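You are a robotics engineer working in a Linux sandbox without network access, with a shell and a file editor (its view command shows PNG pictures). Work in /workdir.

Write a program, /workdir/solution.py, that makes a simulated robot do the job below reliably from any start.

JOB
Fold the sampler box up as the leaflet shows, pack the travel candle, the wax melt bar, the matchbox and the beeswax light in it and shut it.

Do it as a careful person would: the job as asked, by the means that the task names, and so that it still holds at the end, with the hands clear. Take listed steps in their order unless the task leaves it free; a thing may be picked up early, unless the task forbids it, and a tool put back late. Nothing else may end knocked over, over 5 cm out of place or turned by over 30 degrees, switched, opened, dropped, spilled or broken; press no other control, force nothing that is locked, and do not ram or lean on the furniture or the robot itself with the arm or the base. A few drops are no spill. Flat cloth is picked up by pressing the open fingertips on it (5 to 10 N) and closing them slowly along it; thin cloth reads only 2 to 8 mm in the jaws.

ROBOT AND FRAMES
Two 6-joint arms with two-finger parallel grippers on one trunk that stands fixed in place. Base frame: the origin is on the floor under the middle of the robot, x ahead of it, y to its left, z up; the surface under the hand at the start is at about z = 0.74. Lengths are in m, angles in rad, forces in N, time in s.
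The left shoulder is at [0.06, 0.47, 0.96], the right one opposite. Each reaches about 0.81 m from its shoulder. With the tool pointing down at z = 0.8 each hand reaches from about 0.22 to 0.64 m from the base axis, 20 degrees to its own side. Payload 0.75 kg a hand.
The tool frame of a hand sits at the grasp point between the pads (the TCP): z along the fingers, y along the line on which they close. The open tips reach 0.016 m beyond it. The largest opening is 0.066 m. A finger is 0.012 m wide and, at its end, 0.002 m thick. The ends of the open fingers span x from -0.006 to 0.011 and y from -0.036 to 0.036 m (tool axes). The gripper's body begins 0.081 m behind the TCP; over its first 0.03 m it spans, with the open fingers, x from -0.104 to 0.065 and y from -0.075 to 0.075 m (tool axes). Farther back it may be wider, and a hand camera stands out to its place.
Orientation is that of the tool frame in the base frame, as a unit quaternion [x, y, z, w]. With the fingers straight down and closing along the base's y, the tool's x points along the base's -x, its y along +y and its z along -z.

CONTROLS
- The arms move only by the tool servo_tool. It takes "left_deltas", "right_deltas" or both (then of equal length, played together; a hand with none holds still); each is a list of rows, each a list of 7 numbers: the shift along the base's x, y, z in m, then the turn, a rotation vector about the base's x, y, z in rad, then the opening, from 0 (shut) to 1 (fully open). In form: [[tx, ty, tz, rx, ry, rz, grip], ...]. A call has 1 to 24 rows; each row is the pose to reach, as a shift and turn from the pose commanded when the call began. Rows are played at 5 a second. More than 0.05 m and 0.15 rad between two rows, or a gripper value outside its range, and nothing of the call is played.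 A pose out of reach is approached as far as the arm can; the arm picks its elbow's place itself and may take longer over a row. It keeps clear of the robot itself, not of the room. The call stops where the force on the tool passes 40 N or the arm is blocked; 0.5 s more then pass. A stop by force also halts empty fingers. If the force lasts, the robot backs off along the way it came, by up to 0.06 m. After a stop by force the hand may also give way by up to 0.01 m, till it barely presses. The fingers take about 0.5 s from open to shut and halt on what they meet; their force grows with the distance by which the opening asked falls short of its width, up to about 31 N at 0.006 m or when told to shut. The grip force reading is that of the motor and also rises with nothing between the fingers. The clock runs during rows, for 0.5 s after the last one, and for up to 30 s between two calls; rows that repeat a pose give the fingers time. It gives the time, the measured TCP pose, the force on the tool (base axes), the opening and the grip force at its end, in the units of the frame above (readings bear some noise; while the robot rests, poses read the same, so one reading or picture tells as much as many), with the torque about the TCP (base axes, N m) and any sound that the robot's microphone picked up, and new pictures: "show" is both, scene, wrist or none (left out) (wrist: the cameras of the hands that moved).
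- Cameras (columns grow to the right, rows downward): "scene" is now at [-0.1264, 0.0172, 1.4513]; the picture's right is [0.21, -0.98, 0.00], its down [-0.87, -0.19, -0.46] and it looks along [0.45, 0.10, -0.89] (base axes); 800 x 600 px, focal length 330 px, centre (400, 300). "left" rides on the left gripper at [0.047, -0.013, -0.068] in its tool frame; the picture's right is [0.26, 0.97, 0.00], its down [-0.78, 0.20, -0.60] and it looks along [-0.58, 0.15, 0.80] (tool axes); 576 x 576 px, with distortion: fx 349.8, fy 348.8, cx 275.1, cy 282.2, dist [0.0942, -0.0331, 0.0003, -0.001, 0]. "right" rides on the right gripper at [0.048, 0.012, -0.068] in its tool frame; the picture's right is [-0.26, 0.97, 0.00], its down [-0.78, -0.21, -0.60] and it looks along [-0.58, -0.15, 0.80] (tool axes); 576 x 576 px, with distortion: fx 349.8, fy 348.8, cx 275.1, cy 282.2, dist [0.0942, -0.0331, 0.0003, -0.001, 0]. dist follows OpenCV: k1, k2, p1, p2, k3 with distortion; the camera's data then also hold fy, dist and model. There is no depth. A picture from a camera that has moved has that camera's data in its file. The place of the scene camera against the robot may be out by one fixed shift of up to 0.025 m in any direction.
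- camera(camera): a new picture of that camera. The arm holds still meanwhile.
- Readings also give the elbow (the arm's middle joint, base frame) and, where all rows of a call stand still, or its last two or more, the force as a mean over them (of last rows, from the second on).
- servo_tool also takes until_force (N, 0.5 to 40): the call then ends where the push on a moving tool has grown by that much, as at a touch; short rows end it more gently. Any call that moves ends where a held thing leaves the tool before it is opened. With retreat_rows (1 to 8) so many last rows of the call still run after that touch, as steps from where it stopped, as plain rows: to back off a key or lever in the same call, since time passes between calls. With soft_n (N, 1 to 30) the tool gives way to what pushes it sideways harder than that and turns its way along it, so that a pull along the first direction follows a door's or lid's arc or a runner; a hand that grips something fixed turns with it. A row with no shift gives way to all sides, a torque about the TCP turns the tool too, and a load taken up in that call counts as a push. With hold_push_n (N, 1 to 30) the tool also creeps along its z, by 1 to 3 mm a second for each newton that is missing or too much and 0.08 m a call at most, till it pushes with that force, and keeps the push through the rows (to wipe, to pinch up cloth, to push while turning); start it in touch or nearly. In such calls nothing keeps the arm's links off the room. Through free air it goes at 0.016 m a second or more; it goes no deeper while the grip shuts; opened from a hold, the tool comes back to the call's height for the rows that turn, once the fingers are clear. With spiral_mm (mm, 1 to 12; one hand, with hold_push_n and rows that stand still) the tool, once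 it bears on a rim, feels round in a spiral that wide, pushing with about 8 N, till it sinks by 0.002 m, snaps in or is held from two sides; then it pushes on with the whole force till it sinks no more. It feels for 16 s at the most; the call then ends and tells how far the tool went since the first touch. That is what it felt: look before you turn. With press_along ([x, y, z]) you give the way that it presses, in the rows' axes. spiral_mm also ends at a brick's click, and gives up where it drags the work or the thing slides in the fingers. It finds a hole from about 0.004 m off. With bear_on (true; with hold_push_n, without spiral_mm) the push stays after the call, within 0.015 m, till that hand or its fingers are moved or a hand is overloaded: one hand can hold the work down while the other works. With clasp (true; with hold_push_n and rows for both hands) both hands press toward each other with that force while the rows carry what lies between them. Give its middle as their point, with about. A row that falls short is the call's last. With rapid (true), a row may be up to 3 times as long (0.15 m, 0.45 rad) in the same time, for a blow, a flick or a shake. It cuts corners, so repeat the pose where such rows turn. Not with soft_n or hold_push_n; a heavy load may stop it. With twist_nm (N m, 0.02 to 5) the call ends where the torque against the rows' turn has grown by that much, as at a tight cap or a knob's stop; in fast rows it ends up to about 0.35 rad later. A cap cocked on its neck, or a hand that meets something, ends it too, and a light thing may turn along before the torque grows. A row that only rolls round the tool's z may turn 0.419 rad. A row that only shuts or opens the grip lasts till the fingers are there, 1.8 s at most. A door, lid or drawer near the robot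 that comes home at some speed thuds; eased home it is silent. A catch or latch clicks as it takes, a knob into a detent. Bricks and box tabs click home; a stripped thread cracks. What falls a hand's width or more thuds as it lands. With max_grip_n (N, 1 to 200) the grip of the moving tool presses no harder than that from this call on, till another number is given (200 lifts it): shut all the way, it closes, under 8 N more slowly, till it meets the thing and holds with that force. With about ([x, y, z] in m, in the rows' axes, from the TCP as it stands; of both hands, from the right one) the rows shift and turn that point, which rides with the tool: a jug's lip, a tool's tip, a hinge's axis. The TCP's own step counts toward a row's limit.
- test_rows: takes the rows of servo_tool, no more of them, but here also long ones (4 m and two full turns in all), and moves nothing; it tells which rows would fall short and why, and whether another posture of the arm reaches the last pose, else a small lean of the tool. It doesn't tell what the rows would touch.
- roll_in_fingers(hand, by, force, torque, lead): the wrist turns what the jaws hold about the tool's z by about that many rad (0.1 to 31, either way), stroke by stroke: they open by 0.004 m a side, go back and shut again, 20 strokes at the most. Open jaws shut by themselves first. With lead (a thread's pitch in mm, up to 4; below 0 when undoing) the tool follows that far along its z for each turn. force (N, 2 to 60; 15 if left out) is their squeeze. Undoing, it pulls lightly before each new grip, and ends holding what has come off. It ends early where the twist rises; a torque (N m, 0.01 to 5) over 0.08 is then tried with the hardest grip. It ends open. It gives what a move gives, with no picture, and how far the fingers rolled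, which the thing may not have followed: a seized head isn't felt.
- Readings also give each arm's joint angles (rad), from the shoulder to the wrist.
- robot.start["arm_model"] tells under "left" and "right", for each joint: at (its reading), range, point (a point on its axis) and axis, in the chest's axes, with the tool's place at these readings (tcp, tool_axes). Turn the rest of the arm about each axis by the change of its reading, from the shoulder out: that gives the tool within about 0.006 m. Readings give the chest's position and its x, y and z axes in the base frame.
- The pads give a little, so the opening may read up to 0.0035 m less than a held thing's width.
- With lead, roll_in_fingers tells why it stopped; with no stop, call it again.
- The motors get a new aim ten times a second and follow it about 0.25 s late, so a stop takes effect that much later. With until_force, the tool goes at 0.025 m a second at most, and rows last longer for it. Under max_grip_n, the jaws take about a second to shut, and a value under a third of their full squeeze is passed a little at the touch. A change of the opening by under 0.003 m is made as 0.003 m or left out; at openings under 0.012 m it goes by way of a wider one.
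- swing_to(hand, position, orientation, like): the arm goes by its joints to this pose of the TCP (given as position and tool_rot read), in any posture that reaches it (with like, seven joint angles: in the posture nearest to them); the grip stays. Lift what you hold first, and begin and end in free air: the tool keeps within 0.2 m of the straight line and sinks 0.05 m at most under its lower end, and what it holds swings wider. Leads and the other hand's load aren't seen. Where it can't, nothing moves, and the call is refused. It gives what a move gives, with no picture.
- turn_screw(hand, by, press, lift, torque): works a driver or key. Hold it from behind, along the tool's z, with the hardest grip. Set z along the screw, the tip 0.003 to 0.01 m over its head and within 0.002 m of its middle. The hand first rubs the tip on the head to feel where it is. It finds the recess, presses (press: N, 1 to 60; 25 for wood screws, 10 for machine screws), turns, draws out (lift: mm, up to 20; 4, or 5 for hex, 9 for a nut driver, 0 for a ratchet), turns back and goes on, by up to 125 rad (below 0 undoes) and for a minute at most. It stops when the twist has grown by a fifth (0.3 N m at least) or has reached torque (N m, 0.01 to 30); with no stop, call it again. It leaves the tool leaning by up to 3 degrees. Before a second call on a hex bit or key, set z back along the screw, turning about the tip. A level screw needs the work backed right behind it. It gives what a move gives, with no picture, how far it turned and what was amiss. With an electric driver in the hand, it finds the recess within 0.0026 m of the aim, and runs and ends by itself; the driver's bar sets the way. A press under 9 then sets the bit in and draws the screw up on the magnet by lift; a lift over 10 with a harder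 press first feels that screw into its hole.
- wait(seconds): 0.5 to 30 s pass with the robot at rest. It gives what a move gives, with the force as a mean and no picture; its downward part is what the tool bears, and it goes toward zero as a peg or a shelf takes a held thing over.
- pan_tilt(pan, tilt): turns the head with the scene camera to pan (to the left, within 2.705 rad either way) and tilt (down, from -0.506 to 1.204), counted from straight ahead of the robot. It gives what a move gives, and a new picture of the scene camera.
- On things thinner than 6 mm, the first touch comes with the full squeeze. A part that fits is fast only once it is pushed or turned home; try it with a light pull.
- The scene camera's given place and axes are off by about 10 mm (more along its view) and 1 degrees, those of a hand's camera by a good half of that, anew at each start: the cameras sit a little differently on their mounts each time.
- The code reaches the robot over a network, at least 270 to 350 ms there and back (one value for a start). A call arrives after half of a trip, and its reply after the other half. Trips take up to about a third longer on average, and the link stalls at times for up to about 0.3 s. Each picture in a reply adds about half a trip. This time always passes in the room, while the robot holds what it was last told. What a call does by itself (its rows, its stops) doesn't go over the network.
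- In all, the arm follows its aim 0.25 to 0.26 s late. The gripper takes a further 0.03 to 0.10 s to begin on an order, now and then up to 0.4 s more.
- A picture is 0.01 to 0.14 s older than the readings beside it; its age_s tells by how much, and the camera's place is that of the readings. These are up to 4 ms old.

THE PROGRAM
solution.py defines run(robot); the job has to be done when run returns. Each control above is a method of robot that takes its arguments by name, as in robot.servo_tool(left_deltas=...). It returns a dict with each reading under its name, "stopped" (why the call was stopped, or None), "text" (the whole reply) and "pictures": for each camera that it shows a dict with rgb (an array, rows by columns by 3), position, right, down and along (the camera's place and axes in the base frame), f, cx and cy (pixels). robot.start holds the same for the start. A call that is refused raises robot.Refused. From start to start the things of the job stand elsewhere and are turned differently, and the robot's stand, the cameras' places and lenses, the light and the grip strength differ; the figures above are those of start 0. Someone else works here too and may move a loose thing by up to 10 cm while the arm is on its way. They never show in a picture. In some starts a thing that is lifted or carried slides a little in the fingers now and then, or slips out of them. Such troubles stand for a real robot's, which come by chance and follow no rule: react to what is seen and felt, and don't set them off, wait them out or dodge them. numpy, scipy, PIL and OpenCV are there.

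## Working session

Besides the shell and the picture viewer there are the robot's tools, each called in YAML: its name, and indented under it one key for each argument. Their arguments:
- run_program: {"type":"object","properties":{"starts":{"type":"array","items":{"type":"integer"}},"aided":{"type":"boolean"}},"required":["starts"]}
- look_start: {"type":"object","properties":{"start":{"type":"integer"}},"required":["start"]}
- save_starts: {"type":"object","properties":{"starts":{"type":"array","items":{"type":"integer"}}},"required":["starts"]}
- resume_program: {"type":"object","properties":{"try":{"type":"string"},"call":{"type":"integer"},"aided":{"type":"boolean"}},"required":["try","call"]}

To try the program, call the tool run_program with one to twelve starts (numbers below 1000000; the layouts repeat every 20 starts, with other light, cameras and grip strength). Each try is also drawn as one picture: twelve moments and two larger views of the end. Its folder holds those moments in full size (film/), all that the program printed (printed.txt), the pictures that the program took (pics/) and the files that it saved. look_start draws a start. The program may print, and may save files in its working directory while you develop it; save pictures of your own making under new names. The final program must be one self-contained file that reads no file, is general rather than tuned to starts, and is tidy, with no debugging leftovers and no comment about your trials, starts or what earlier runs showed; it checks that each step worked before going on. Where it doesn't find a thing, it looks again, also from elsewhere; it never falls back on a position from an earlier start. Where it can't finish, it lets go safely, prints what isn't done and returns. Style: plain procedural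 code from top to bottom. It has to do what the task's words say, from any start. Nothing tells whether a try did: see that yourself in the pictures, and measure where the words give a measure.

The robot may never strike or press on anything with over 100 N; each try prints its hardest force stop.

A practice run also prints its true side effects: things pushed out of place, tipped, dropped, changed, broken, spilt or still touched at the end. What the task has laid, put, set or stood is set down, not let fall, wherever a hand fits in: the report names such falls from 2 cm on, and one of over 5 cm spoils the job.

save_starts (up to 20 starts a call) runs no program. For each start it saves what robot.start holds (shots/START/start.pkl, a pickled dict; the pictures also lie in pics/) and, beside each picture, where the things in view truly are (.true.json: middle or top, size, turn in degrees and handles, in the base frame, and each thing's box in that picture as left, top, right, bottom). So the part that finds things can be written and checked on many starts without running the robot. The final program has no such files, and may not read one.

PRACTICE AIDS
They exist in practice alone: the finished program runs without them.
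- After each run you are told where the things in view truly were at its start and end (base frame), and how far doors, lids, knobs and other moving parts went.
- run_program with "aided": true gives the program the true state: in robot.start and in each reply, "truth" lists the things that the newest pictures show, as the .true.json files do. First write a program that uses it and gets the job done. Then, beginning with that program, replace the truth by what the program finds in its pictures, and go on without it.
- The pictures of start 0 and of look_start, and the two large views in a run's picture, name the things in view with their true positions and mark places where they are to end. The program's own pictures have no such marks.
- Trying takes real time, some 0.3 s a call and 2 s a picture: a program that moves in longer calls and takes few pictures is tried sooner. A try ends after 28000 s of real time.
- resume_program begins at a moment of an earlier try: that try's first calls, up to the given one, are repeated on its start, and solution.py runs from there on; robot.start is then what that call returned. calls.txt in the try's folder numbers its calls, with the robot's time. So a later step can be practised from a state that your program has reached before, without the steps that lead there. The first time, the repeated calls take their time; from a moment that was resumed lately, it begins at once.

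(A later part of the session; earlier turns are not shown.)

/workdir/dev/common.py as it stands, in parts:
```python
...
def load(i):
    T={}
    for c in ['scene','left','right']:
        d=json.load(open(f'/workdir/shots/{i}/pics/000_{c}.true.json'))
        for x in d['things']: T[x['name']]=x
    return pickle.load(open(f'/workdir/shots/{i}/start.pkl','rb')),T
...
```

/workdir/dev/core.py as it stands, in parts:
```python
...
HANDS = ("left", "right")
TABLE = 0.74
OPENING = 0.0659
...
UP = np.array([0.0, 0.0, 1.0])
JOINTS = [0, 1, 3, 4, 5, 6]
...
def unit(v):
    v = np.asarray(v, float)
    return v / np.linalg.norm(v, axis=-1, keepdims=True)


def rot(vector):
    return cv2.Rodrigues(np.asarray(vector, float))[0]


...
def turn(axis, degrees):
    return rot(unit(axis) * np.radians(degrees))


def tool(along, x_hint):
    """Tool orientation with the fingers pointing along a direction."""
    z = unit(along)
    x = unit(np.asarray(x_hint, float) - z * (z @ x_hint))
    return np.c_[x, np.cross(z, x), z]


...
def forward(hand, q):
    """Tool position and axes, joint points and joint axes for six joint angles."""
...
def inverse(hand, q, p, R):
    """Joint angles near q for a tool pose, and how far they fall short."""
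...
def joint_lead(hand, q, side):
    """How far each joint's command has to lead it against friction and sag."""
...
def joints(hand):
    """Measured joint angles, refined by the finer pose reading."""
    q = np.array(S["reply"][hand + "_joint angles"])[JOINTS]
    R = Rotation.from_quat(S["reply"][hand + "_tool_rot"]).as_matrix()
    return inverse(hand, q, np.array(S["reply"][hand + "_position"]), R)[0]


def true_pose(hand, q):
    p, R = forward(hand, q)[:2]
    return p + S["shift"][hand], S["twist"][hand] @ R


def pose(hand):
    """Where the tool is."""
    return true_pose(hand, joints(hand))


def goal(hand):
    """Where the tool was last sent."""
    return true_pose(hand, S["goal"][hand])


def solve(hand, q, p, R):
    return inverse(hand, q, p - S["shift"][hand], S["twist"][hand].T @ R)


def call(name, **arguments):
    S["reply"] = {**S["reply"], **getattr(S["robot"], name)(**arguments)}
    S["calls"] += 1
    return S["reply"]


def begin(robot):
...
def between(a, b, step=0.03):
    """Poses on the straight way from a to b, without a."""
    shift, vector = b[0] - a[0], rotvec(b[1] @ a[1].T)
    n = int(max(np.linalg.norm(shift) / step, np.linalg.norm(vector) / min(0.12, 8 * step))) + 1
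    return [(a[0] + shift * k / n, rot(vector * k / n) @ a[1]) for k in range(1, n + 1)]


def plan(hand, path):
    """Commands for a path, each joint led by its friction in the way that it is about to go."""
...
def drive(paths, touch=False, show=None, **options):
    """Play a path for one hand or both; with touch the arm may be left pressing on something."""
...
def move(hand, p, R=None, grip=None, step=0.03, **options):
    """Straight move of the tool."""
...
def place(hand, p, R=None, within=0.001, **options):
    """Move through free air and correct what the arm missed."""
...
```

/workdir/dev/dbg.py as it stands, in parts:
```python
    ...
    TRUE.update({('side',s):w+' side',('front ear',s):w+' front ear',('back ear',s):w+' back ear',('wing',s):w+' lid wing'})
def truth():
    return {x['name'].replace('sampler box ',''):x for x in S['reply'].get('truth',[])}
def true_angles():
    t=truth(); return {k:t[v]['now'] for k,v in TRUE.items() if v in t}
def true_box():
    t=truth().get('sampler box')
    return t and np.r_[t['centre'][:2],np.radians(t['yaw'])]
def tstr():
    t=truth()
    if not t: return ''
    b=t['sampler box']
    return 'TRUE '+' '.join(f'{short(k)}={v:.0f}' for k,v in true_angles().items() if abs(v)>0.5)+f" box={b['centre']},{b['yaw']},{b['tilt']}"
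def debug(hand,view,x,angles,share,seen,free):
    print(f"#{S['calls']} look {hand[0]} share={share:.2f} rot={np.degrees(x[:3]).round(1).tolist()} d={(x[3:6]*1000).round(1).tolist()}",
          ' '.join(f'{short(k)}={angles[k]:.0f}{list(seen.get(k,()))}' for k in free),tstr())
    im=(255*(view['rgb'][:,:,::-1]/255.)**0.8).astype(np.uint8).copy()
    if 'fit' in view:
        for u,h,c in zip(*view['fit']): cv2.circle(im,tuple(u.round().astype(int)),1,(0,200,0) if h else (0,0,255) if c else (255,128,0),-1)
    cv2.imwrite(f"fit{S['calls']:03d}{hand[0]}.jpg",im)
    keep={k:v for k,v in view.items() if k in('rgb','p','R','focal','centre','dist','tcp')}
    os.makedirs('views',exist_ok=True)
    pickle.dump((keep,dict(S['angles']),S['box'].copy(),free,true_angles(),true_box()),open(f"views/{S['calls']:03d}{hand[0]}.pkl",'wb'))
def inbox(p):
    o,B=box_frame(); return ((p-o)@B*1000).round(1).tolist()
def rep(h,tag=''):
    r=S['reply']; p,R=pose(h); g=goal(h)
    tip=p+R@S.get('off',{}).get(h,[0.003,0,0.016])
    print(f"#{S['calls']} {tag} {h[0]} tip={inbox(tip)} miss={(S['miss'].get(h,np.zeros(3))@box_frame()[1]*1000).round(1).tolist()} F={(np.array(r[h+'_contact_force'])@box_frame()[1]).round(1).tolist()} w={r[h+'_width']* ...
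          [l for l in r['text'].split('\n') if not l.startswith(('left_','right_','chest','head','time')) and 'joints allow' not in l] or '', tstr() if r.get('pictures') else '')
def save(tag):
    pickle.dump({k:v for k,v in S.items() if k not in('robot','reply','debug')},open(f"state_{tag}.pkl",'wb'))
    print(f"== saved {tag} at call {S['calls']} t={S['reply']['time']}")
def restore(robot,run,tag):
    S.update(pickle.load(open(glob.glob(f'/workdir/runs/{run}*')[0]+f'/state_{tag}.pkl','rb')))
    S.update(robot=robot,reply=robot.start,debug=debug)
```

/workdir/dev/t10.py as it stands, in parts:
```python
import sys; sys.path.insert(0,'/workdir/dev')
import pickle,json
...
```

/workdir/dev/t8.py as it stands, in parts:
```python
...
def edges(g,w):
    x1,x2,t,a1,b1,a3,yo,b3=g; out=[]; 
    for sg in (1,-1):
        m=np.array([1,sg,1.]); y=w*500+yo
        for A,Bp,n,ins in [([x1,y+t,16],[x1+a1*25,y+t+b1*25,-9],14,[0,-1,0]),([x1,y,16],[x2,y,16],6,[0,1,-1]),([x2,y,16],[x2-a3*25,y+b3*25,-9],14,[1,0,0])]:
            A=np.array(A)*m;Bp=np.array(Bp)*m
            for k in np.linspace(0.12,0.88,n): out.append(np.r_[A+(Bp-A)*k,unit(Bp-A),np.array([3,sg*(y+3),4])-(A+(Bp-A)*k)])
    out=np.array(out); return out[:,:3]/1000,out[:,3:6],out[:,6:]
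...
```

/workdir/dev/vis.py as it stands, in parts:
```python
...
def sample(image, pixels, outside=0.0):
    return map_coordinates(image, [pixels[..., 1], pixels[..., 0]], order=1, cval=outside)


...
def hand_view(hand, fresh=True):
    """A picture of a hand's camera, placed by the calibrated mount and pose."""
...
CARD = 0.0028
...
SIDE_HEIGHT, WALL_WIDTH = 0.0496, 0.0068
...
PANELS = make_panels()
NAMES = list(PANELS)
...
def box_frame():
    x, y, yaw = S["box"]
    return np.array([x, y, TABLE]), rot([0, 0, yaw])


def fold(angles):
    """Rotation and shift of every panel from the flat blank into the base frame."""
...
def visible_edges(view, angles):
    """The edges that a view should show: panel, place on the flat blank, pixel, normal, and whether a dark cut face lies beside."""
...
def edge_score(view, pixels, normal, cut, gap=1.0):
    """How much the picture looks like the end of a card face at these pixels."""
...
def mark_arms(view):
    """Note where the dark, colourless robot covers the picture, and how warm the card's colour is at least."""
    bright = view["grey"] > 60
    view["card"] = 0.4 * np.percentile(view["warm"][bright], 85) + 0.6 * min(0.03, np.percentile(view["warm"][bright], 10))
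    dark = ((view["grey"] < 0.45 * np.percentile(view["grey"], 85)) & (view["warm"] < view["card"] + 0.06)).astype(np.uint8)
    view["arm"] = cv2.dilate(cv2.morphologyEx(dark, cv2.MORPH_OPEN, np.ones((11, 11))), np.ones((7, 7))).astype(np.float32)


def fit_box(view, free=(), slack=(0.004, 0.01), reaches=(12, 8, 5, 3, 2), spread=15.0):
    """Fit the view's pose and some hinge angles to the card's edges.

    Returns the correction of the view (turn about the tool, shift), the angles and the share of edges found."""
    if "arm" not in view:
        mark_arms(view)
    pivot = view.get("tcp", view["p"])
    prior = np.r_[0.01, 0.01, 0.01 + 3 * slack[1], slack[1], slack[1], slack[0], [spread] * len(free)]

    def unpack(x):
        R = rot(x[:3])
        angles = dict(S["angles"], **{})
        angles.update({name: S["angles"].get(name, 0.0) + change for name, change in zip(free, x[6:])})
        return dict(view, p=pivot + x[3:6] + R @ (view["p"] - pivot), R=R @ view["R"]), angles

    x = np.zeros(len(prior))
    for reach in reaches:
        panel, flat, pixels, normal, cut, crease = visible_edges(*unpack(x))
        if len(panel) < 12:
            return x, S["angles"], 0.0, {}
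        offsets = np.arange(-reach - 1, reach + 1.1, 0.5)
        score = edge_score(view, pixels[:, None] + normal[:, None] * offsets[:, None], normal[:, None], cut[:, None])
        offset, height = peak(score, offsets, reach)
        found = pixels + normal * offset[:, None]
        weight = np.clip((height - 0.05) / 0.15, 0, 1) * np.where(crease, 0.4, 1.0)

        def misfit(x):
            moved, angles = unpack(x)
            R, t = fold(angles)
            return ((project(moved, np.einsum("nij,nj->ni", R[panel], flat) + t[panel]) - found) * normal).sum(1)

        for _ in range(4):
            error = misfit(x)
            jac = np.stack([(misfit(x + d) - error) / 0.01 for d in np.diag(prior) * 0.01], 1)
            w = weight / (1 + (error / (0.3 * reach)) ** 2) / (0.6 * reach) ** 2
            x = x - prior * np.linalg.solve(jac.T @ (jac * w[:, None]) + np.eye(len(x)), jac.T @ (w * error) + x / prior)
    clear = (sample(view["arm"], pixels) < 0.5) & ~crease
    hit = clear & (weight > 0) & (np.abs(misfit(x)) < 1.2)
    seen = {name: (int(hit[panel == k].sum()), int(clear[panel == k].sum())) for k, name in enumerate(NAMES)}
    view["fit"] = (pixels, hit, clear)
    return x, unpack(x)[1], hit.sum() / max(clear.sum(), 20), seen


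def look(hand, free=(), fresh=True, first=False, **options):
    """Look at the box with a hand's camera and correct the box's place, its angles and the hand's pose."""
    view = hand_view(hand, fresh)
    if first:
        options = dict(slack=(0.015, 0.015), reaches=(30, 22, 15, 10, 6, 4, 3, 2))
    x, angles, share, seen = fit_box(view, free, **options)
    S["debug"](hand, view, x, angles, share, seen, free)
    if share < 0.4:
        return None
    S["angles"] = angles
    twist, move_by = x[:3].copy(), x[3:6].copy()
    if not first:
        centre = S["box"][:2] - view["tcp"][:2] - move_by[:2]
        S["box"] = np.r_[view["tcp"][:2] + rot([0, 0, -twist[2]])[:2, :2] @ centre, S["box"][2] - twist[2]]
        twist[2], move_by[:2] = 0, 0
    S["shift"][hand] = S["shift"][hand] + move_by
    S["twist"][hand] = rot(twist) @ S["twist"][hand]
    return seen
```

```bash
cd /workdir; cat > dev/t11.py <<'E'
import pickle,glob,numpy as np
np.set_printoptions(precision=3,suppress=True,linewidth=200)
for f in sorted(glob.glob('/workdir/runs/015*/log.pkl')):
  L=pickle.load(open(f,'rb'))
  L=[l for l in L if np.abs(l[1]-l[2]-l[5]).max()>1e-5]
  d=np.array([c-q for h,c,q,J,w,g in L]); t=np.array([-J.T@w for h,c,q,J,w,g in L]); g=np.array([l[5] for l in L])
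  for j in range(6):
    A=np.c_[d[:,j]-g[:,j],np.ones(len(d))]; s=np.linalg.lstsq(A,t[:,j],rcond=None)[0]
    print(j,s,'res',np.std(A@s-t[:,j]).round(3),'range',t[:,j].min().round(2),t[:,j].max().round(2))
  for l,a,b in zip(L,d-g,t): print(l[0][0],a*1000,b,l[4][:3])
E
python3 dev/t11.py
```

```text
0 [72.704 -0.183] res 0.681 range -1.55 1.74
1 [179.175  -0.594] res 2.269 range -0.68 14.05
2 [215.716  -0.222] res 1.401 range -4.39 6.14
3 [ 8.103 -0.093] res 0.288 range -0.74 0.47
4 [116.343   0.362] res 1.233 range -4.41 1.61
5 [ 0.549 -0.   ] res 0.061 range -0.16 0.08
l [-3.    16.629  9.     3.2   -5.5   -3.3  ] [-0.097  0.859  0.971 -0.09   0.126 -0.05 ] [ 0.8 -1.2  2.5]
l [-3.    17.358  9.     3.2   -5.5   -3.3  ] [ 0.002  1.169  1.527 -0.048  0.434 -0.03 ] [ 2.2 -1.9  2.2]
l [  2.892  30.46   -8.745   2.015 -20.55    3.395] [ 0.477  4.592 -4.391  0.125 -3.902 -0.006] [-13.4  12.7  24.4]
l [ 8.612 28.132 15.188  4.252  2.9   -1.288] [ 1.428  4.24   4.572  0.466  1.614 -0.061] [ 7.8 -1.3  7.3]
l [  3.179  35.477 -12.029  -2.967  -0.985   6.489] [ 0.376  4.874 -0.626  0.123 -1.625 -0.01 ] [-6.   6.2 18.5]
l [  0.49   39.608  -3.528  16.864 -20.977 -12.003] [ 0.659  6.715 -4.349  0.333 -4.406  0.07 ] [-15.4  15.1  31.5]
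l [ -0.469  14.381  27.774   9.276 -21.996 -25.805] [-0.087  7.758  3.588 -0.178 -0.17  -0.159] [-0.5 -0.5 23.2]
l [-3.    18.194 -9.     3.2   -5.5   -3.3  ] [-0.356  0.009 -1.896  0.171 -1.21   0.038] [-5.6  2.6  1.7]
l [ 3.    18.949 -9.     3.2   -5.5   -3.3  ] [-0.176  0.876 -0.845  0.089 -0.681  0.028] [-3.6  1.9  3.9]
l [ 10.45   50.096  12.346   0.431 -14.788  -2.442] [ 0.609  8.311  2.531 -0.144 -0.272  0.058] [-4.5  4.5 21.3]
l [ 1.888  8.33  -6.726 12.73  -0.837 -8.118] [-0.492 -0.68  -2.123  0.231 -0.789  0.027] [-5.4  1.9  0.8]
l [ -8.782   6.73   22.066   8.011 -10.721 -11.131] [-0.724  4.014  5.068 -0.744  0.667  0.027] [ 7.5 -6.   4.9]
l [ -0.229  47.909   0.402 -23.611 -14.726   3.963] [-1.546  7.291 -0.055 -0.388 -1.899 -0.094] [-12.4   3.   21.6]
l [  8.307  56.637  -4.201 -22.755 -21.958  18.131] [-0.789  8.12  -0.151 -0.192 -1.88  -0.047] [-13.1   5.7  24.1]
l [-0.67  15.414 20.262  2.888 -7.509 -3.066] [-0.117  4.951  5.793 -0.588  1.462  0.075] [ 8.6 -5.   6.5]
l [ -2.589   3.832 -10.194 -20.002  -2.026  14.184] [-1.382  0.029 -1.352 -0.11  -0.901 -0.047] [-5.2 -0.7  1.8]
l [13.17  54.858 23.08  -4.46  -8.787  9.467] [ 1.737 14.046  6.143 -0.529  0.289  0.082] [-2.4  5.9 33.2]
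l [  8.943  43.392  -0.972  -4.273 -14.075   5.505] [-0.676  5.749 -0.961  0.014 -1.721 -0.005] [-11.9   4.8  18.3]
r [-3.    16.352  9.     3.2   -5.5   -3.3  ] [-0.119  0.819  0.895 -0.222 -0.065  0.029] [1.  1.  2.7]
r [-3.    17.093  9.     3.2   -5.5   -3.3  ] [ 0.033  1.105  1.219 -0.195  0.069  0.058] [2.  1.2 2.6]
```

```bash
cd /workdir; python3 - <<'E'
import re
s=open('dev/core.py').read()
s=s.replace('''S = {}
''','''STIFFNESS = np.array([80.0, 220.0, 220.0, 15.0, 80.0, 12.0])
S = {}
''',1)
s=s.replace('''def call(name''','''def pushing(hand, where, force):
    """Where to send the tool so that, held up at a pose, it pushes with a force."""
    q = solve(hand, S["goal"][hand], *where)[0]
    p, _, points, axes = forward(hand, q)
    return true_pose(hand, q + np.cross(axes, p - points) @ force / STIFFNESS)


def call(name''',1)
open('dev/core.py','w').write(s)
s=open('dev/vis.py').read()
i=s.index('def look(')
s=s[:i]+'''def family(names):
    """Indices of these panels and of all that hang on them."""
    found = []
    for index, name in enumerate(NAMES):
        if name in names or (index and NAMES.index(PANELS[name]["parent"]) in found):
            found.append(index)
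    return found


def scan_angle(view, angles, name, low, high):
    """The angle of one hinge that explains the picture best."""
    members, tried, votes = family([name]), np.arange(low, high + 0.1, 2.0), []
    for angle in tried:
        panel, _, pixels, normal, cut, crease = visible_edges(view, {**angles, name: angle})
        use = np.isin(panel, members) & ~crease & (sample(view["arm"], pixels) < 0.5)
        line = pixels[use, None] + normal[use, None] * np.arange(-2.0, 2.1)[:, None]
        score = edge_score(view, line, normal[use, None], cut[use, None]).max(1, initial=0)
        votes.append((np.clip((score - 0.05) / 0.15, 0, 1) - 0.35).sum())
    return tried[np.argmax(votes)]


def look(hand, unknown=None, free=(), fresh=True, first=False):
    """Look at the box with a hand's camera and correct the box's place, its angles and the hand's pose.

    Unknown gives the range to search for hinges that may stand anywhere; free names those that are roughly known."""
    view, unknown = hand_view(hand, fresh), unknown or {}
    mark_arms(view)
    slack, reaches = ((0.015, 0.015), (30, 22, 15, 10, 6, 4, 3, 2)) if first else ((0.004, 0.01), (24, 16, 10, 6, 4, 3, 2))
    x, angles, share, seen = fit_box(view, S["angles"], (), np.zeros(6), slack, reaches, family(unknown))
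    for name, (low, high) in unknown.items():
        angles[name] = scan_angle(corrected(view, x), angles, name, low, high)
    free = list(unknown) + list(free)
    if free:
        x, angles, share, seen = fit_box(view, angles, free, x, slack, (8, 5, 3, 2))
    S["debug"](hand, view, x, angles, share, seen, free)
    if share < 0.4:
        return None
    S["angles"] = angles
    twist, move_by = x[:3].copy(), x[3:6].copy()
    if not first:
        centre = S["box"][:2] - view["tcp"][:2] - move_by[:2]
        S["box"] = np.r_[view["tcp"][:2] + rot([0, 0, -twist[2]])[:2, :2] @ centre, S["box"][2] - twist[2]]
        twist[2], move_by[:2] = 0, 0
    S["shift"][hand] = S["shift"][hand] + move_by
    S["twist"][hand] = rot(twist) @ S["twist"][hand]
    return seen
'''
a=s.index('def fit_box('); b=s.index('    for reach in reaches:\n        panel, flat')
s=s[:a]+'''def corrected(view, x):
    """A view turned about its tool and shifted."""
    pivot, R = view.get("tcp", view["p"]), rot(x[:3])
    return dict(view, p=pivot + x[3:6] + R @ (view["p"] - pivot), R=R @ view["R"])


def fit_box(view, known, free, start, slack, reaches, ignore=()):
    """Fit the view's pose and some hinge angles to the card's edges.

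    Returns the correction of the view (turn about the tool, shift), the angles and the share of edges found."""
    prior = np.r_[0.01, 0.01, 0.01 + 3 * slack[1], slack[1], slack[1], slack[0], [10.0] * len(free)]

    def unpack(x):
        return corrected(view, x), {**known, **{name: known.get(name, 0.0) + change for name, change in zip(free, x[6:])}}

    x = np.r_[start[:6], np.zeros(len(free))]
'''+s[b:]
s=s.replace('return x, S["angles"], 0.0, {}','return x, dict(known), 0.0, {}')
s=s.replace('* np.where(crease, 0.4, 1.0)','* np.where(crease, 0.4, 1.0) * ~np.isin(panel, ignore)')
s=s.replace('clear = (sample(view["arm"], pixels) < 0.5) & ~crease','clear = (sample(view["arm"], pixels) < 0.5) & ~crease & ~np.isin(panel, ignore)')
open('dev/vis.py','w').write(s)
E
cat > dev/act.py <<'E'
from vis import *

# ---------------------------------------------------------------- moves in the box frame

X, Y = np.array([1.0, 0.0, 0.0]), np.array([0.0, 1.0, 0.0])


def slant(toward_x, toward_y, camera_side):
    """Tool orientation with the fingers pointing down, leaning by so many degrees toward x and y."""
    return tool([np.tan(np.radians(toward_x)), np.tan(np.radians(toward_y)), -1], camera_side)


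def tip_corners(opening):
    half = opening * OPENING / 2
    return np.array([(x, s * y, 0.016) for x in (-0.002, 0.0079) for y in (half, half + 0.0021) for s in (1, -1)])


def at(point, R, opening=0.0, lead=None):
    """Tool pose with the fingertips over a point of the box frame and their lowest corner at its height.

    With lead, the low corner that lies farthest that way takes the place of the tips' middle."""
    corners = tip_corners(opening) @ R.T
    offset = corners.mean(0) if lead is None else corners[(corners @ (lead - UP)).argmax()].copy()
    offset[2] = corners[:, 2].min()
    origin, axes = box_frame()
    return origin + axes @ (point - offset), axes @ R


def with_force(hand, where, force):
    return pushing(hand, where, box_frame()[1] @ force)


def travel(hand, where, opening=None, height=0.11):
    """Go to a pose by way of a height that clears the card."""
    start = goal(hand)
    level = TABLE + height
    way = [start] + [(np.r_[p[:2], max(p[2], level)], R) for p, R in (start, where)] + [where]
    path = []
    for index in range(3):
        leg = between(way[index], way[index + 1]) if index == 1 or abs(way[index][0][2] - way[index + 1][0][2]) > 1e-3 else []
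        path += [point + (S["grip"][hand] if index == 0 or opening is None else opening,) for point in leg]
    drive({hand: path})


def hold(hand, point, R, force=16.0):
    """Press a flat panel on the table with the open fingertips."""
    travel(hand, at(point + 0.03 * UP, R, 1), 1)
    look(hand)
    place(hand, *at(point + 0.004 * UP, R, 1))
    drive({hand: [at(point, R, 1), with_force(hand, at(point, R, 1), -force * UP)]}, touch=True)


def let_go(hand, by=0.03):
    p, R = pose(hand)
    drive({hand: [(p, R), (p + by * UP, R)]})


def drag(hand, point, R, target):
    """Slide the box over the table to another place and turn."""
    hold(hand, point, R, 12.0)
    start, path = S["box"], []
    change = np.r_[target[:2] - start[:2], (target[2] - start[2] + np.pi) % (2 * np.pi) - np.pi]
    n = int(np.abs(change / [0.012, 0.012, 0.05]).max()) + 1
    for k in range(1, n + 1):
        S["box"] = start + change * k / n
        path.append(with_force(hand, at(point, R, 1), -12 * UP))
    drive({hand: path}, touch=True)
    let_go(hand)
    look(hand)


def hinge_of(name):
    """A point on a hinge and the way out from it along the flat panel."""
    panel = PANELS[name]
    return panel["point"], np.cross(UP, panel["axis"]) * np.sign(np.cross(UP, panel["axis"]) @ (np.r_[panel["outline"].mean(0), 0] - panel["point"]))


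def polar(out, degrees):
    a = np.radians(degrees)
    return out * np.cos(a) + UP * np.sin(a)


def pry(hand, name, along, length, R, squeeze, resist):
    """Lift a flat panel by friction, with the fingertips pressed against its cut edge."""
    hinge, out = hinge_of(name)
    foot = hinge * [1, 1, 0] + along
    place(hand, *at(foot + out * (length + 0.003) + 0.003 * UP, R, lead=-out))
    path = [at(foot + out * (length + 0.002), R, lead=-out), at(foot + out * length, R, lead=-out)]
    path += [with_force(hand, path[-1], -out * squeeze * k) for k in (0.5, 1, 1)]
    for angle in (6, 13, 20, 27, 34, 40):
        force = -polar(out, angle) * squeeze + polar(out, angle + 90) * resist * min(angle / 20, 0.75 + angle / 80)
        path.append(with_force(hand, at(foot + polar(out, angle) * length, R, lead=-out), force))
    drive({hand: path}, touch=True, show=S.get("show")); S["rep"](hand, "pried")
    move(hand, *at(foot + out * (length + 0.012) + 0.02 * UP, R, lead=-out))


def sweep(hand, name, along, length, R, end, resist):
    """Get the fingertips under a lifted panel and push it over."""
    hinge, out = hinge_of(name)
    foot = hinge * [1, 1, 0] + along
    place(hand, *at(foot + out * (length + 0.004) + 0.002 * UP, R, lead=-out))
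    path = [at(foot + out * (length - 0.006) + 0.002 * UP, R, lead=-out)]
    for angle in np.linspace(10, end, 12):
        radius = length - np.interp(angle, (10, 60), (0.007, 0.012))
        point = hinge + along + polar(out, angle) * radius - polar(out, angle + 90) * CARD / 2
        path.append(with_force(hand, at(point, R, lead=-out), polar(out, angle + 90) * resist * (0.75 + angle / 120)))
    drive({hand: path + path[-1:]}, touch=True, show=S.get("show")); S["rep"](hand, "swept")
    back = [at(hinge + along + polar(out, angle) * radius, R, lead=-out) for angle in np.arange(end - 20, end / 2 - 20, -20)]
    drive({hand: back + [(back[-1][0] + 0.03 * UP, back[-1][1])]})
E
cat > dev/ex.py <<'E'
from dbg import *
from act import *
def W(p): o,B=box_frame(); return o+B@np.asarray(p,float)
def V(*a): return np.array(a,float)/1000
def dev(): S.update(debug=debug,rep=rep,show='wrist')
def setup(robot):
    begin(robot); dev(); S['angles']={}; S['box']=true_box(); S['miss']={}
    yaw=S['box'][2]
    S['front']='left' if np.cos(yaw)<0 else 'right'; S['back']='right' if S['front']=='left' else 'left'; S['near']=1 if np.cos(yaw)<0 else -1
    f,b=S['front'],S['back']
    drive({f:[p+(1,) for p in between(goal(f),at(V(0,-190,145),slant(0,0,-Y)))],b:[p+(1,) for p in between(goal(b),at(V(0,200,145),slant(0,0,Y)))]})
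    call('pan_tilt',pan=0.0,tilt=1.0)
    look(f,first=True); look(b,first=True)
    return f,b,S['near']
def resume(robot,run,tag):
    restore(robot,run,tag); dev(); return S['front'],S['back'],S['near']
E
python3 - <<'E'
s=open('/workdir/dev/dbg.py').read()
s=s.replace("not in('robot','reply','debug')","not in('robot','reply','debug','rep')")
s=s.replace("""print(f"#{S['calls']} look {hand[0]} share={share:.2f} rot={np.degrees(x[:3]).round(1).tolist()} d={(x[3:6]*1000).round(1).tolist()}",""",
"""print(f"#{S['calls']} look {hand[0]} {share:.2f} rot={fm(np.degrees(x[:3]))} d={fm(x[3:6]*1000)}",""")
s=s.replace("def truth():","def fm(v,n=1): return '('+' '.join(f'{a:.{n}f}' for a in v)+')'\ndef truth():")
s=s.replace("""f" box={b['centre']},{b['yaw']},{b['tilt']}\"""","""f" box={fm(np.array(b['centre'])*1000-[0,0,741],0)} {b['yaw']:.0f}"+(f" tilt={b['tilt']}" if b['tilt'] else '')""")
s=s.replace("b=t['sampler box']\n","b=t.get('sampler box',dict(centre=[0,0,0.741],yaw=0,tilt=0))\n")
s=s.replace("if abs(v)>0.5","if abs(v)>1.5")
s=s.replace("o,B=box_frame(); return ((p-o)@B*1000).round(1).tolist()","o,B=box_frame(); return fm((p-o)@B*1000)")
s=s.replace("(S['miss'].get(h,np.zeros(3))@box_frame()[1]*1000).round(1).tolist()","fm(S['miss'].get(h,np.zeros(3))@box_frame()[1]*1000)")
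s=s.replace("(np.array(r[h+'_contact_force'])@box_frame()[1]).round(1).tolist()","fm(np.array(r[h+'_contact_force'])@box_frame()[1],0)")
open('/workdir/dev/dbg.py','w').write(s)
E
cat > solution.py <<'E'
import sys; sys.path.insert(0,'/workdir/dev')
from ex import *
def run(robot):
    f,b,n=setup(robot)
    Rb=slant(0,-30,Y)
    drag(b,V(0,30,2.8),Rb,np.array([0.36,0.04,np.pi]))
    hold(b,V(0,20,2.8),Rb); rep(b,'hold')
    save('a')
    for s in (n,-n):
        R=slant(-10*s,35,-Y); name=('side',s)
        travel(f,at(V(142*s,-25,15),R),0); look(f)
        for k in range(3):
            pry(f,name,V(0,-25,0),SIDE_HEIGHT,R,11,4.5); look(f,{name:(0,40)})
            if true_angles()[name]>6: break
        sweep(f,name,V(0,-25,0),SIDE_HEIGHT,R,140,4.5); look(f,{name:(0,100)})
        save(f's{s}')
E
```

```text
(no output)
```

run_program:
  starts: [2]
  aided: true

```text
start 2: the program crashed; ended at 31 s after 21 calls; force stops 0; side effects: sampler is still touched; picture: runs/016_start2/film.png
truly, at the start (base frame, m): sampler box middle [0.409, 0.002, 0.741], turned -174.0 degrees; travel candle middle [0.472, -0.392, 0.75], turned -117.0 degrees; sampler box inside top [0.409, 0.0, 0.743], turned -174.0 degrees; wax melt bar middle [0.298, -0.356, 0.749], turned -61.0 degrees; matchbox middle [0.671, -0.171, 0.748], turned 128.0 degrees; beeswax light middle [0.515, 0.232, 0.749], turned 166.0 degrees; sampler box right side middle [0.299, -0.009, 0.741], turned to 0.0 degrees (shut 90.0, open 0.0); sampler box front wall middle [0.398, 0.108, 0.741], turned to -0.0 degrees (shut 90.0, open 0.0); sampler box right front ear middle [0.288, 0.098, 0.741], turned to -0.0 degrees (shut 90.0, open 0.0); sampler box right lid wing middle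 [0.33, -0.218, 0.741], turned to 0.0 degrees (shut 90.0, open 0.0); sampler box wall top middle [0.396, 0.135, 0.741], turned to -0.0 degrees (shut 90.0, open 0.0); sampler box lid middle [0.43, -0.204, 0.741], turned to 0.0 degrees (shut 90.0, open 0.0); sampler box inner wall middle [0.393, 0.163, 0.741], turned to 0.0 degrees (shut 90.0, open 0.0); sampler box right back ear middle [0.31, -0.114, 0.741], turned to 0.0 degrees (shut 90.0, open 0.0); sampler box back wall middle [0.42, -0.104, 0.741], turned to -0.0 degrees (shut 90.0, open 0.0); sampler box lid flap middle [0.44, -0.3, 0.741], turned to 0.0 degrees (shut 90.0, open 0.0)
truly, at the end (base frame, m): sampler box middle [0.369, 0.03, 0.741], turned -174.0 degrees; travel candle middle [0.472, -0.392, 0.75], turned -117.0 degrees; sampler box inside top [0.37, 0.029, 0.743], turned -174.0 degrees; wax melt bar middle [0.298, -0.356, 0.749], turned -61.0 degrees; matchbox middle [0.671, -0.171, 0.748], turned 128.0 degrees; beeswax light middle [0.515, 0.232, 0.749], turned 166.0 degrees; sampler box back wall middle [0.38, -0.075, 0.741], turned to 0.1 degrees (shut 90.0, open 0.0); sampler box left side middle [0.48, 0.041, 0.742], turned to 0.1 degrees (shut 90.0, open 0.0); sampler box right side middle [0.259, 0.019, 0.742], turned to 0.2 degrees (shut 90.0, open 0.0); sampler box front wall middle [0.359, 0.136, 0.742], turned to 0.1 degrees (shut 90.0, open 0.0); sampler box left back ear middle [0.49, -0.064, 0.742], turned to 0.3 degrees (shut 90.0, open 0.0); sampler box right back ear middle [0.269, -0.086, 0.742], turned to 0.3 degrees (shut 90.0, open 0.0); sampler box wall top middle [0.356, 0.164, 0.742], turned to -0.0 degrees (shut 90.0, open 0.0); sampler box inner wall middle [0.354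, 0.191, 0.742], turned to -0.0 degrees (shut 90.0, open 0.0); sampler box left front ear middle [0.469, 0.148, 0.742], turned to 0.0 degrees (shut 90.0, open 0.0); sampler box right front ear middle [0.248, 0.126, 0.742], turned to -0.0 degrees (shut 90.0, open 0.0)
truly, parts that move: sampler box right side turns from 90 (shut) to 0 (open) degrees: 0 at the start, 0 to 0.2 on the way, 0.2 at the end; sampler box front wall turns from 90 (shut) to 0 (open) degrees: -0 at the start, -0 to 0.4 on the way, 0.1 at the end; sampler box right front ear turns from 90 (shut) to 0 (open) degrees: -0 at the start, -0 to -0 on the way, -0 at the end; sampler box right lid wing turns from 90 (shut) to 0 (open) degrees: 0 at the start, 0 to 0 on the way, 0 at the end; sampler box wall top turns from 90 (shut) to 0 (open) degrees: -0 at the start, -0 to -0 on the way, -0 at the end; sampler box lid turns from 90 (shut) to 0 (open) degrees: 0 at the start, -0.1 to 0 on the way, -0 at the end; sampler box inner wall turns from 90 (shut) to 0 (open) degrees: 0 at the start, 0 to 0 on the way, -0 at the end; sampler box right back ear turns from 90 (shut) to 0 (open) degrees: 0 at the start, 0 to 0.3 on the way, 0.3 at the end
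#3 look l 1.00 rot=(-0.4 -0.9 1.4) d=(-0.8 -1.7 0.0)  TRUE  box=(409 2 0) -174
#4 look r 0.99 rot=(0.8 0.5 -1.4) d=(-0.9 -1.3 1.2)  TRUE  box=(409 2 0) -174
#6 look r 0.95 rot=(-0.1 0.5 -0.1) d=(1.5 -1.1 0.3)  TRUE  box=(409 2 0) -174
#14 look r 0.97 rot=(-0.1 0.1 -5.6) d=(-10.8 8.8 -0.4)  TRUE  box=(369 30 0) -174
#16 look r 0.95 rot=(-0.1 -0.0 -0.2) d=(-0.6 -0.5 0.3)  TRUE  box=(369 30 0) -174
#21 hold r tip=(0.3 20.6 6.1) miss=(-10.9 -17.6 33.3) F=(-9 -10 24) w=65.6  
== saved a at call 21 t=30.9
Traceback (most recent call last):
  File "solution.py", line 11, in run
    travel(f,at(V(142*s,-25,15),R),0); look(f)
    ~~~~~~^^^^^^^^^^^^^^^^^^^^^^^^^^^
  File "/workdir/dev/act.py", line 42, in travel
    drive({hand: path})
    ~~~~~^^^^^^^^^^^^^^
  File "/workdir/dev/core.py", line 186, in drive
    plans = {hand: plan(hand, path) for hand, path in paths.items()}
                   ~~~~^^^^^^^^^^^^
  File "/workdir/dev/core.py", line 167, in plan
    raise Failed(f"the {hand} hand cannot reach {np.round(point[0], 3)}")
core.Failed: the left hand cannot reach [0.22  0.048 0.773]
```

```bash
cd /workdir; ls runs/004_start2 runs/004_start12; cat runs/004_start2/solution.py | head -40; sed -n 1,25p dev/t8.py
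```

```text
runs/004_start12:
calls.txt
film
film.png
log.pkl
pics
printed.txt
solution.py

runs/004_start2:
calls.txt
film
film.png
log.pkl
pics
printed.txt
solution.py
import sys; sys.path.insert(0,'/workdir/dev')
from mot import *
def run(robot):
    begin(robot)
    go('right',[0.3,-0.3,0.95],Rz(40)@DOWN,1)
    go('left',[0.3,0.3,0.95],Rz(-40)@DOWN,1)
    rng=np.random.default_rng(0); log=[]
    for base in [[0.40,0.25,0.85],[0.33,0.2,0.83],[0.5,0.2,0.86]]:
        for k in range(22):
            paths={}
            for h,s in (('left',1),('right',-1)):
                a=0.03 if k%3 else 0.008
                p=np.array(base)*[1,s,1]+rng.uniform(-a,a,3); R=rot(rng.uniform(-1,1,3)*a*4)@Rz(-40*s)@DOWN
                paths[h]=line(S['cmd'][h],(p,R),0.02,0.06)
            r=play(paths)
            log.append((dict(S['cmd']),{k:v for k,v in r.items() if k not in('pictures','truth')}))
            if k%7==6:
                r=S['last']=robot.wait(seconds=2)
                log.append((dict(S['cmd']),{k:v for k,v in r.items() if k not in('pictures','truth')}))
    pickle.dump((S['model'],log),open('log.pkl','wb'))
from common import *; from kin import *
from scipy.optimize import least_squares
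from scipy.ndimage import map_coordinates
def local(p,s,h):
    R=Rot.from_quat(s[h+'_tool_rot']).as_matrix(); t=np.array(s[h+'_position'])
    q=dict(p); q['position']=(p['position']-t)@R
    for k in ('right','down','along'): q[k]=p[k]@R
    return q
items=[]
for i in range(20):
    s,T=load(i)
    for h in ['left','right']: items.append([local(s['pictures'][h],s,h),s[h+'_width'],len(items)])
base=items[4][0]
for n,w in [('013_left',0.0659),('021_left',0.0201),('018_left',0.0659)]:
    q=dict(base); q['rgb']=loadpic(f'../runs/003_start2/pics/{n}')['rgb']; items.append([q,w,4])
print('reported',np.array([it[0]['position'] for it in items[:40:2]]).std(0)*1000, np.array([it[0]['position'] for it in items[:40:2]]).mean(0)*1000)
def edges(g,w):
    x1,x2,t,a1,b1,a3,yo,b3=g; out=[]; 
    for sg in (1,-1):
        m=np.array([1,sg,1.]); y=w*500+yo
        for A,Bp,n,ins in [([x1,y+t,16],[x1+a1*25,y+t+b1*25,-9],14,[0,-1,0]),([x1,y,16],[x2,y,16],6,[0,1,-1]),([x2,y,16],[x2-a3*25,y+b3*25,-9],14,[1,0,0])]:
            A=np.array(A)*m;Bp=np.array(Bp)*m
            for k in np.linspace(0.12,0.88,n): out.append(np.r_[A+(Bp-A)*k,unit(Bp-A),np.array([3,sg*(y+3),4])-(A+(Bp-A)*k)])
    out=np.array(out); return out[:,:3]/1000,out[:,3:6],out[:,6:]
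def proj(p,x,P): return project(p,P@rot(x[:3]).T+x[3:])
```

```bash
cd /workdir; cat > dev/t12.py <<'E'
import sys; sys.path.insert(0,'/workdir/dev')
import pickle
from core import *
np.set_printoptions(precision=3,suppress=True,linewidth=200)
class Rb: pass
for run,i in (('004_start2',2),('004_start12',12)):
  r=Rb(); r.start=pickle.load(open(f'/workdir/shots/{i}/start.pkl','rb')); begin(r)
  m,log=pickle.load(open(f'/workdir/runs/{run}/log.pkl','rb'))
  for h in HANDS:
    D=[];T=[];Q=[];P=[]
    for cmd,rep in log:
        S['reply']=rep; q=joints(h); qc=inverse(h,q,*cmd[h][:2])[0]; p,R,pts,ax=forward(h,q); J=np.vstack([np.cross(ax,p-pts).T,ax.T])
        D.append(qc-q-joint_lead(h,q,np.zeros(6))); T.append(-J.T@np.r_[rep[h+'_contact_force'],rep[h+'_moment']])
    D=np.array(D);T=np.array(T); out=[]
    for j in range(6):
        s=np.polyfit(D[:,j],T[:,j],1); out.append(f'{s[0]:.0f}({np.corrcoef(D[:,j],T[:,j])[0,1]:.2f},{T[:,j].std():.2f},{D[:,j].std()*1000:.1f})')
    print(run,h,*out)
E
python3 dev/t12.py
```

```text
004_start2 left 36(0.53,0.28,4.1) -16(-0.43,0.67,17.9) 138(0.78,2.15,12.1) -4(-0.22,0.10,5.3) -68(-0.43,1.37,8.5) 0(0.06,0.02,8.8)
004_start2 right 22(0.33,0.25,3.9) -3(-0.09,0.67,19.2) 156(0.81,1.96,10.2) 4(0.22,0.10,5.0) -50(-0.33,1.22,7.9) 0(0.06,0.03,7.0)
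004_start12 left 35(0.48,0.27,3.8) -10(-0.33,0.56,17.7) 156(0.83,1.93,10.3) 1(0.06,0.10,5.0) -65(-0.38,1.26,7.4) -1(-0.16,0.02,7.3)
004_start12 right 53(0.52,0.26,2.6) -8(-0.23,0.67,19.4) 185(0.89,2.10,10.1) -1(-0.04,0.10,4.6) -69(-0.37,1.31,7.0) 0(0.04,0.03,5.1)
```

```bash
cd /workdir; cat > dev/t12.py <<'E'
import sys; sys.path.insert(0,'/workdir/dev')
import pickle
from core import *
np.set_printoptions(precision=2,suppress=True,linewidth=200)
class Rb: pass
for run,i in (('004_start2',2),('004_start12',12)):
  r=Rb(); r.start=pickle.load(open(f'/workdir/shots/{i}/start.pkl','rb')); begin(r)
  m,log=pickle.load(open(f'/workdir/runs/{run}/log.pkl','rb'))
  for h in HANDS:
    D=[];W=[];Js=[]
    for cmd,rep in log:
        S['reply']=rep; q=joints(h); qc=inverse(h,q,*cmd[h][:2])[0]; p,R,pts,ax=forward(h,q); J=np.vstack([np.cross(ax,p-pts).T,ax.T])
        D.append(qc-q); W.append(np.r_[rep[h+'_contact_force'],rep[h+'_moment']]); Js.append(J)
    D=np.array(D);W=np.array(W); D-=D.mean(0)
    for wm in (1e-3,0.01,0.03,0.1,1):
        A=[]
        for J,d in zip(Js,D):
            Sg=np.diag([1,1,1,wm,wm,wm]); P=-(Sg@np.linalg.pinv(J.T@Sg,rcond=1e-9) if wm==1 else Sg@np.linalg.solve(Sg@J@J.T@Sg+1e-4*np.eye(6),Sg@J))
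            A.append(np.c_[P*d,P][:3])
        A=np.vstack(A); y=W[:,:3].ravel(); s=np.linalg.lstsq(A,y,rcond=1e-6)[0]
        print(run,h,wm,s[:6],'res',np.std(A@s-y).round(2),'of',y.std().round(2))
E
python3 dev/t12.py
```

```text
004_start2 left 0.001 [  35.37   47.71  241.99   66.39  135.1  1203.84] res 2.26 of 4.22
004_start2 left 0.01 [ 27.79  58.86 135.97  -5.21  83.33  38.08] res 2.25 of 4.22
004_start2 left 0.03 [  34.99   63.53   57.57 -117.27    2.5    22.1 ] res 2.13 of 4.22
004_start2 left 0.1 [ 29.88  61.41  43.11 319.66   0.99  25.95] res 2.2 of 4.22
004_start2 left 1 [ 22.    61.31  40.46 329.72   1.12  13.88] res 2.19 of 4.22
004_start2 right 0.001 [   47.7     41.2    243.32    24.77   103.55 -1806.41] res 2.1 of 3.91
004_start2 right 0.01 [ 44.82  52.25 155.06   6.78  80.61  -6.54] res 1.95 of 3.91
004_start2 right 0.03 [ 46.21  55.32  76.87 -57.89   1.66  -9.33] res 1.83 of 3.91
004_start2 right 0.1 [ 39.26  51.13  61.6  -33.56  -0.42 -11.8 ] res 1.91 of 3.91
004_start2 right 1 [ 36.47  50.7   59.03   5.47  -0.1  -16.08] res 1.9 of 3.91
004_start12 left 0.001 [  49.54   42.1   264.77  117.57  123.98 2881.18] res 1.92 of 3.9
004_start12 left 0.01 [ 47.05  55.38 156.6   58.23  85.08  51.32] res 1.9 of 3.9
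004_start12 left 0.03 [44.51 61.24 67.03 12.31 -2.39 10.04] res 1.78 of 3.9
004_start12 left 0.1 [ 35.08  59.71  51.46 -23.57 -14.73   1.58] res 1.77 of 3.9
004_start12 left 1 [ 29.81  59.62  48.65 -15.42 -15.78  -3.33] res 1.76 of 3.9
004_start12 right 0.001 [  52.48   33.24  309.66    6.44   91.6  1402.3 ] res 1.69 of 4.14
004_start12 right 0.01 [ 49.92  45.35 206.8   19.73  57.86  18.79] res 1.55 of 4.14
004_start12 right 0.03 [ 39.4   53.08 106.19  60.45 -13.84  -1.19] res 1.33 of 4.14
004_start12 right 0.1 [ 43.74  53.38  80.11 -25.68 -28.51   2.53] res 1.31 of 4.14
004_start12 right 1 [ 46.22  52.79  77.25 -40.92 -29.69   4.73] res 1.31 of 4.14
```

```bash
cd /workdir; cat > dev/clear.py <<'E'
"""dev only: clearances and dry runs"""
from act import *
import core,vis,act,pickle
from scipy.spatial import cKDTree
def _hull(A,B,n=14):
    A,B=np.array(A,float),np.array(B,float); out=[]
    for k in np.linspace(0,1,n):
        Q=A+(B-A)*k
        for a,b in zip(Q,np.roll(Q,-1,0)): out+=list(np.linspace(a,b,max(2,int(np.linalg.norm(b-a)/6)+1)))
    return np.array(out)
def _box(x0,x1,y0,y1,z0,z1):
    g=[np.linspace(a,b,int(abs(b-a)/7)+2) for a,b in((x0,x1),(y0,y1),(z0,z1))]
    P=np.stack(np.meshgrid(*g,indexing='ij'),-1); m=np.ones(P.shape[:3],bool); m[1:-1,1:-1,1:-1]=False; return P[m]
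_rect=lambda x0,x1,y0,y1,z:[(x0,y0,z),(x1,y0,z),(x1,y1,z),(x0,y1,z)]
FINGER=np.vstack([_hull(_rect(-2,7.9,0,2.1,16),_rect(-29,28,4,24,-56),19),_hull(_rect(-29,28,4,24,-56),_rect(-22,22,3,23,-81),5)])
BODY={'rail':_box(-26,26,-76,76,-108,-81),'plate':_box(-44,-26,-30,30,-110,-92),'motor':_box(-48,14,-20,20,-146,-108),
 'cam':np.vstack([_box(40,65,-24,24,-102,-76),_box(26,45,-18,18,-100,-90)]),
 'd405':np.vstack([_hull([(-72,-22,-122),(-72,22,-122),(-88,22,-148),(-88,-22,-148)],[(-112,-22,-100),(-112,22,-100),(-130,22,-128),(-130,-22,-128)],8),_box(-75,-48,-20,20,-146,-122)]),
 'wrist':_box(-28,28,-28,28,-200,-146)}
def cloud(hand,q,grip):
    p,R=true_pose(hand,q); pts=forward(hand,q)[2]; w=grip*OPENING*500
    parts={'finger':np.vstack([(FINGER+[0,w,0])*[1,s,1] for s in(1,-1)]),**BODY}
    out={k:p+v/1000@R.T for k,v in parts.items()}
    a=unit(pts[2]-pts[4]); u=unit(np.cross(a,UP)); v=np.cross(a,u)
    out['forearm']=np.array([pts[4]+a*t+0.033*(u*np.cos(k)+v*np.sin(k)) for t in np.arange(0,0.2,0.015) for k in np.arange(0,6.28,0.5)])
    return out
def panel_dist(P,angles):
    R,t=fold(angles); best=(9,None)
    for i,n in enumerate(NAMES):
        L=(P-t[i])@R[i]; o=cv2.convexHull(PANELS[n]['outline'].astype(np.float32))[:,0]; sd=unit(np.roll(o,-1,0)-o)
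        d=-(sd[:,0]*(L[:,1:2]-o[:,1])-sd[:,1]*(L[:,:1]-o[:,0])).min(1); z=np.abs(L[:,2]-CARD/2)-CARD/2
        dist=np.where((d>0)|(z>0),np.hypot(np.maximum(d,0),np.maximum(z,0)),np.maximum(d,z)).min()
        if dist<best[0]: best=(dist,n)
    return best
def clearance(qs,grips,angles):
    C={h:cloud(h,qs[h],grips[h]) for h in HANDS}; out={}
    lab={h:np.array([k for k,v in C[h].items() for _ in v]) for h in HANDS}; A,B=[np.vstack(list(C[h].values())) for h in HANDS]
    d,i=cKDTree(B).query(A,distance_upper_bound=0.06); k=d.argmin()
    out['hands']=(min(d[k],0.06),f"{lab['left'][k]}/{lab['right'][min(i[k],len(B)-1)]}")
    for h in HANDS:
        body=np.vstack([v for k,v in C[h].items() if k!='finger']); l=lab[h][len(C[h]['finger']):]; k=body[:,2].argmin()
        out['table '+h[0]]=(body[k,2]-TABLE,l[k]); low=body[body[:,2]<TABLE+0.26]
        if len(low): out['card '+h[0]]=panel_dist(low[::2],angles)
    return out
class Rb: pass
LOG=[]
def dry(start=2,box=(0.36,0.04,180),check=True):
    r=Rb(); r.start=pickle.load(open(f'/workdir/shots/{start}/start.pkl','rb')); begin(r)
    S.update(angles={},box=np.r_[box[:2],np.radians(box[2])],rep=lambda *a:None,miss={},check=check); LOG.clear()
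    n=1 if np.cos(S['box'][2])<0 else -1
    S.update(near=n,front=HANDS[n<0],back=HANDS[n>0])
    return S['front'],S['back'],n
def fake_drive(paths,touch=False,show=None,**o):
    plans={h:plan(h,p) for h,p in paths.items()}; total=max(map(len,plans.values()))
    for k in range(total):
        for h,st in plans.items():
            if not st: continue
            S['command'][h],S['goal'][h],S['side'][h],S['grip'][h]=st[min(k,len(st)-1)]
            q=S['goal'][h]; pts=forward(h,q)[2]; LOG.append({'pitch '+h[0]:(abs(q[4]),''),'reach '+h[0]:(0.608-np.linalg.norm(pts[4]-pts[1]),'')})
        if S['check'] and (k%2==0 or k==total-1): LOG.append(clearance(S['goal'],S['grip'],S['angles']))
    return True
def patch():
    for m in (core,vis,act):
        m.drive=fake_drive; m.joints=lambda h:S['goal'][h] if h in S['goal'] else np.array(S['reply'][h+'_joint angles'])[JOINTS]; m.look=lambda *a,**k:{}
def summary(tag=''):
    worst={}
    for e in LOG:
        for k,v in e.items():
            if k not in worst or v[0]<worst[k][0]: worst[k]=v
    LOG.clear(); lim={'hands':0.03,'table':0.035,'card ':0.02,'pitch':0.45,'reach':0.03}
    print(tag,'|',' '.join(f"{k}={v[0]*(57.3 if k[0]=='p' else 1000):.0f}{'('+str(v[1])+')' if v[1] else ''}" for k,v in sorted(worst.items()) if v[0]<lim[k[:5]]))
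E
cat > dev/t13.py <<'E'
import sys; sys.path.insert(0,'/workdir/dev')
import clear; clear.patch()
from clear import *
from act import *
def V(*a): return np.array(a,float)/1000
f,b,n=dry(); print(S['arm']['left']['range'].round(2).tolist(), S['arm']['left']['point'].round(3).tolist(),S['arm']['left']['tcp'])
for box in [(0.34,0.04,180),(0.40,0.06,180),(0.36,0.04,160),(0.40,0.04,155)]:
  for s,bl,Yl in [(1,10,-40),(1,18,-40),(-1,25,-40),(-1,35,-40)]:
    f,b,n=dry(box=box)
    try:
        travel(f,at(V(100*s,-150,100),slant(0,0,-Y)),0); hold(b,V(0,20,2.8),slant(0,-28,Y)); LOG.clear()
        R=slant(-10*s,bl,-Y); name=('side',s)
        travel(f,at(V(142*s,Yl,15),R),0)
        pry(f,name,V(0,Yl,0),SIDE_HEIGHT,R,11,4.5); sweep(f,name,V(0,Yl,0),SIDE_HEIGHT,R,140,4.5); summary(f'{box} {s} {bl}')
    except Failed as e: print(box,s,bl,e)
E
time python3 dev/t13.py
```

```text
[[-3.01, 3.01], [-1.78, 1.18], [0.07, 3.07], [-3.01, 3.01], [-1.79, 2.16], [-3.01, 3.01]] [[0.06, 0.47, 0.912], [0.06, 0.47, 0.96], [0.192, 0.273, 1.153], [0.301, 0.112, 1.202], [0.355, 0.032, 1.227], [0.354, 0.034, 1.122]] [0.3528 0.0348 1.0272]
(0.34, 0.04, 180) 1 10 | hands=2(rail/d405) pitch l=25 table r=33(cam)
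(0.34, 0.04, 180) 1 18 | hands=15(rail/d405) pitch l=13 table r=33(cam)
(0.34, 0.04, 180) -1 25 | hands=18(rail/d405) table r=33(cam)
(0.34, 0.04, 180) -1 35 | table l=31(cam) table r=33(cam)
(0.4, 0.06, 180) 1 10 | hands=1(rail/d405) pitch l=24 table r=28(cam)
(0.4, 0.06, 180) 1 18 | hands=13(rail/d405) pitch l=12 table r=28(cam)
(0.4, 0.06, 180) -1 25 the left hand cannot reach [0.544 0.099 0.761]
(0.4, 0.06, 180) -1 35 | reach l=27 table l=30(cam) table r=28(cam)
(0.36, 0.04, 160) 1 10 | hands=2(rail/d405) pitch l=17 table r=33(cam)
(0.36, 0.04, 160) 1 18 | hands=16(rail/d405) pitch l=11 table r=33(cam)
(0.36, 0.04, 160) -1 25 the left hand cannot reach [0.509 0.06  0.851]
(0.36, 0.04, 160) -1 35 the left hand cannot reach [0.511 0.053 0.851]
(0.4, 0.04, 155) 1 10 | hands=3(rail/d405) pitch l=20 table r=31(cam)
(0.4, 0.04, 155) 1 18 | hands=15(rail/d405) pitch l=18 table r=31(cam)
(0.4, 0.04, 155) -1 25 the left hand cannot reach [0.553 0.131 0.856]
(0.4, 0.04, 155) -1 35 the left hand cannot reach [0.553 0.131 0.856]
real	0m6.637s
user	0m6.635s
sys	0m0.108s
```

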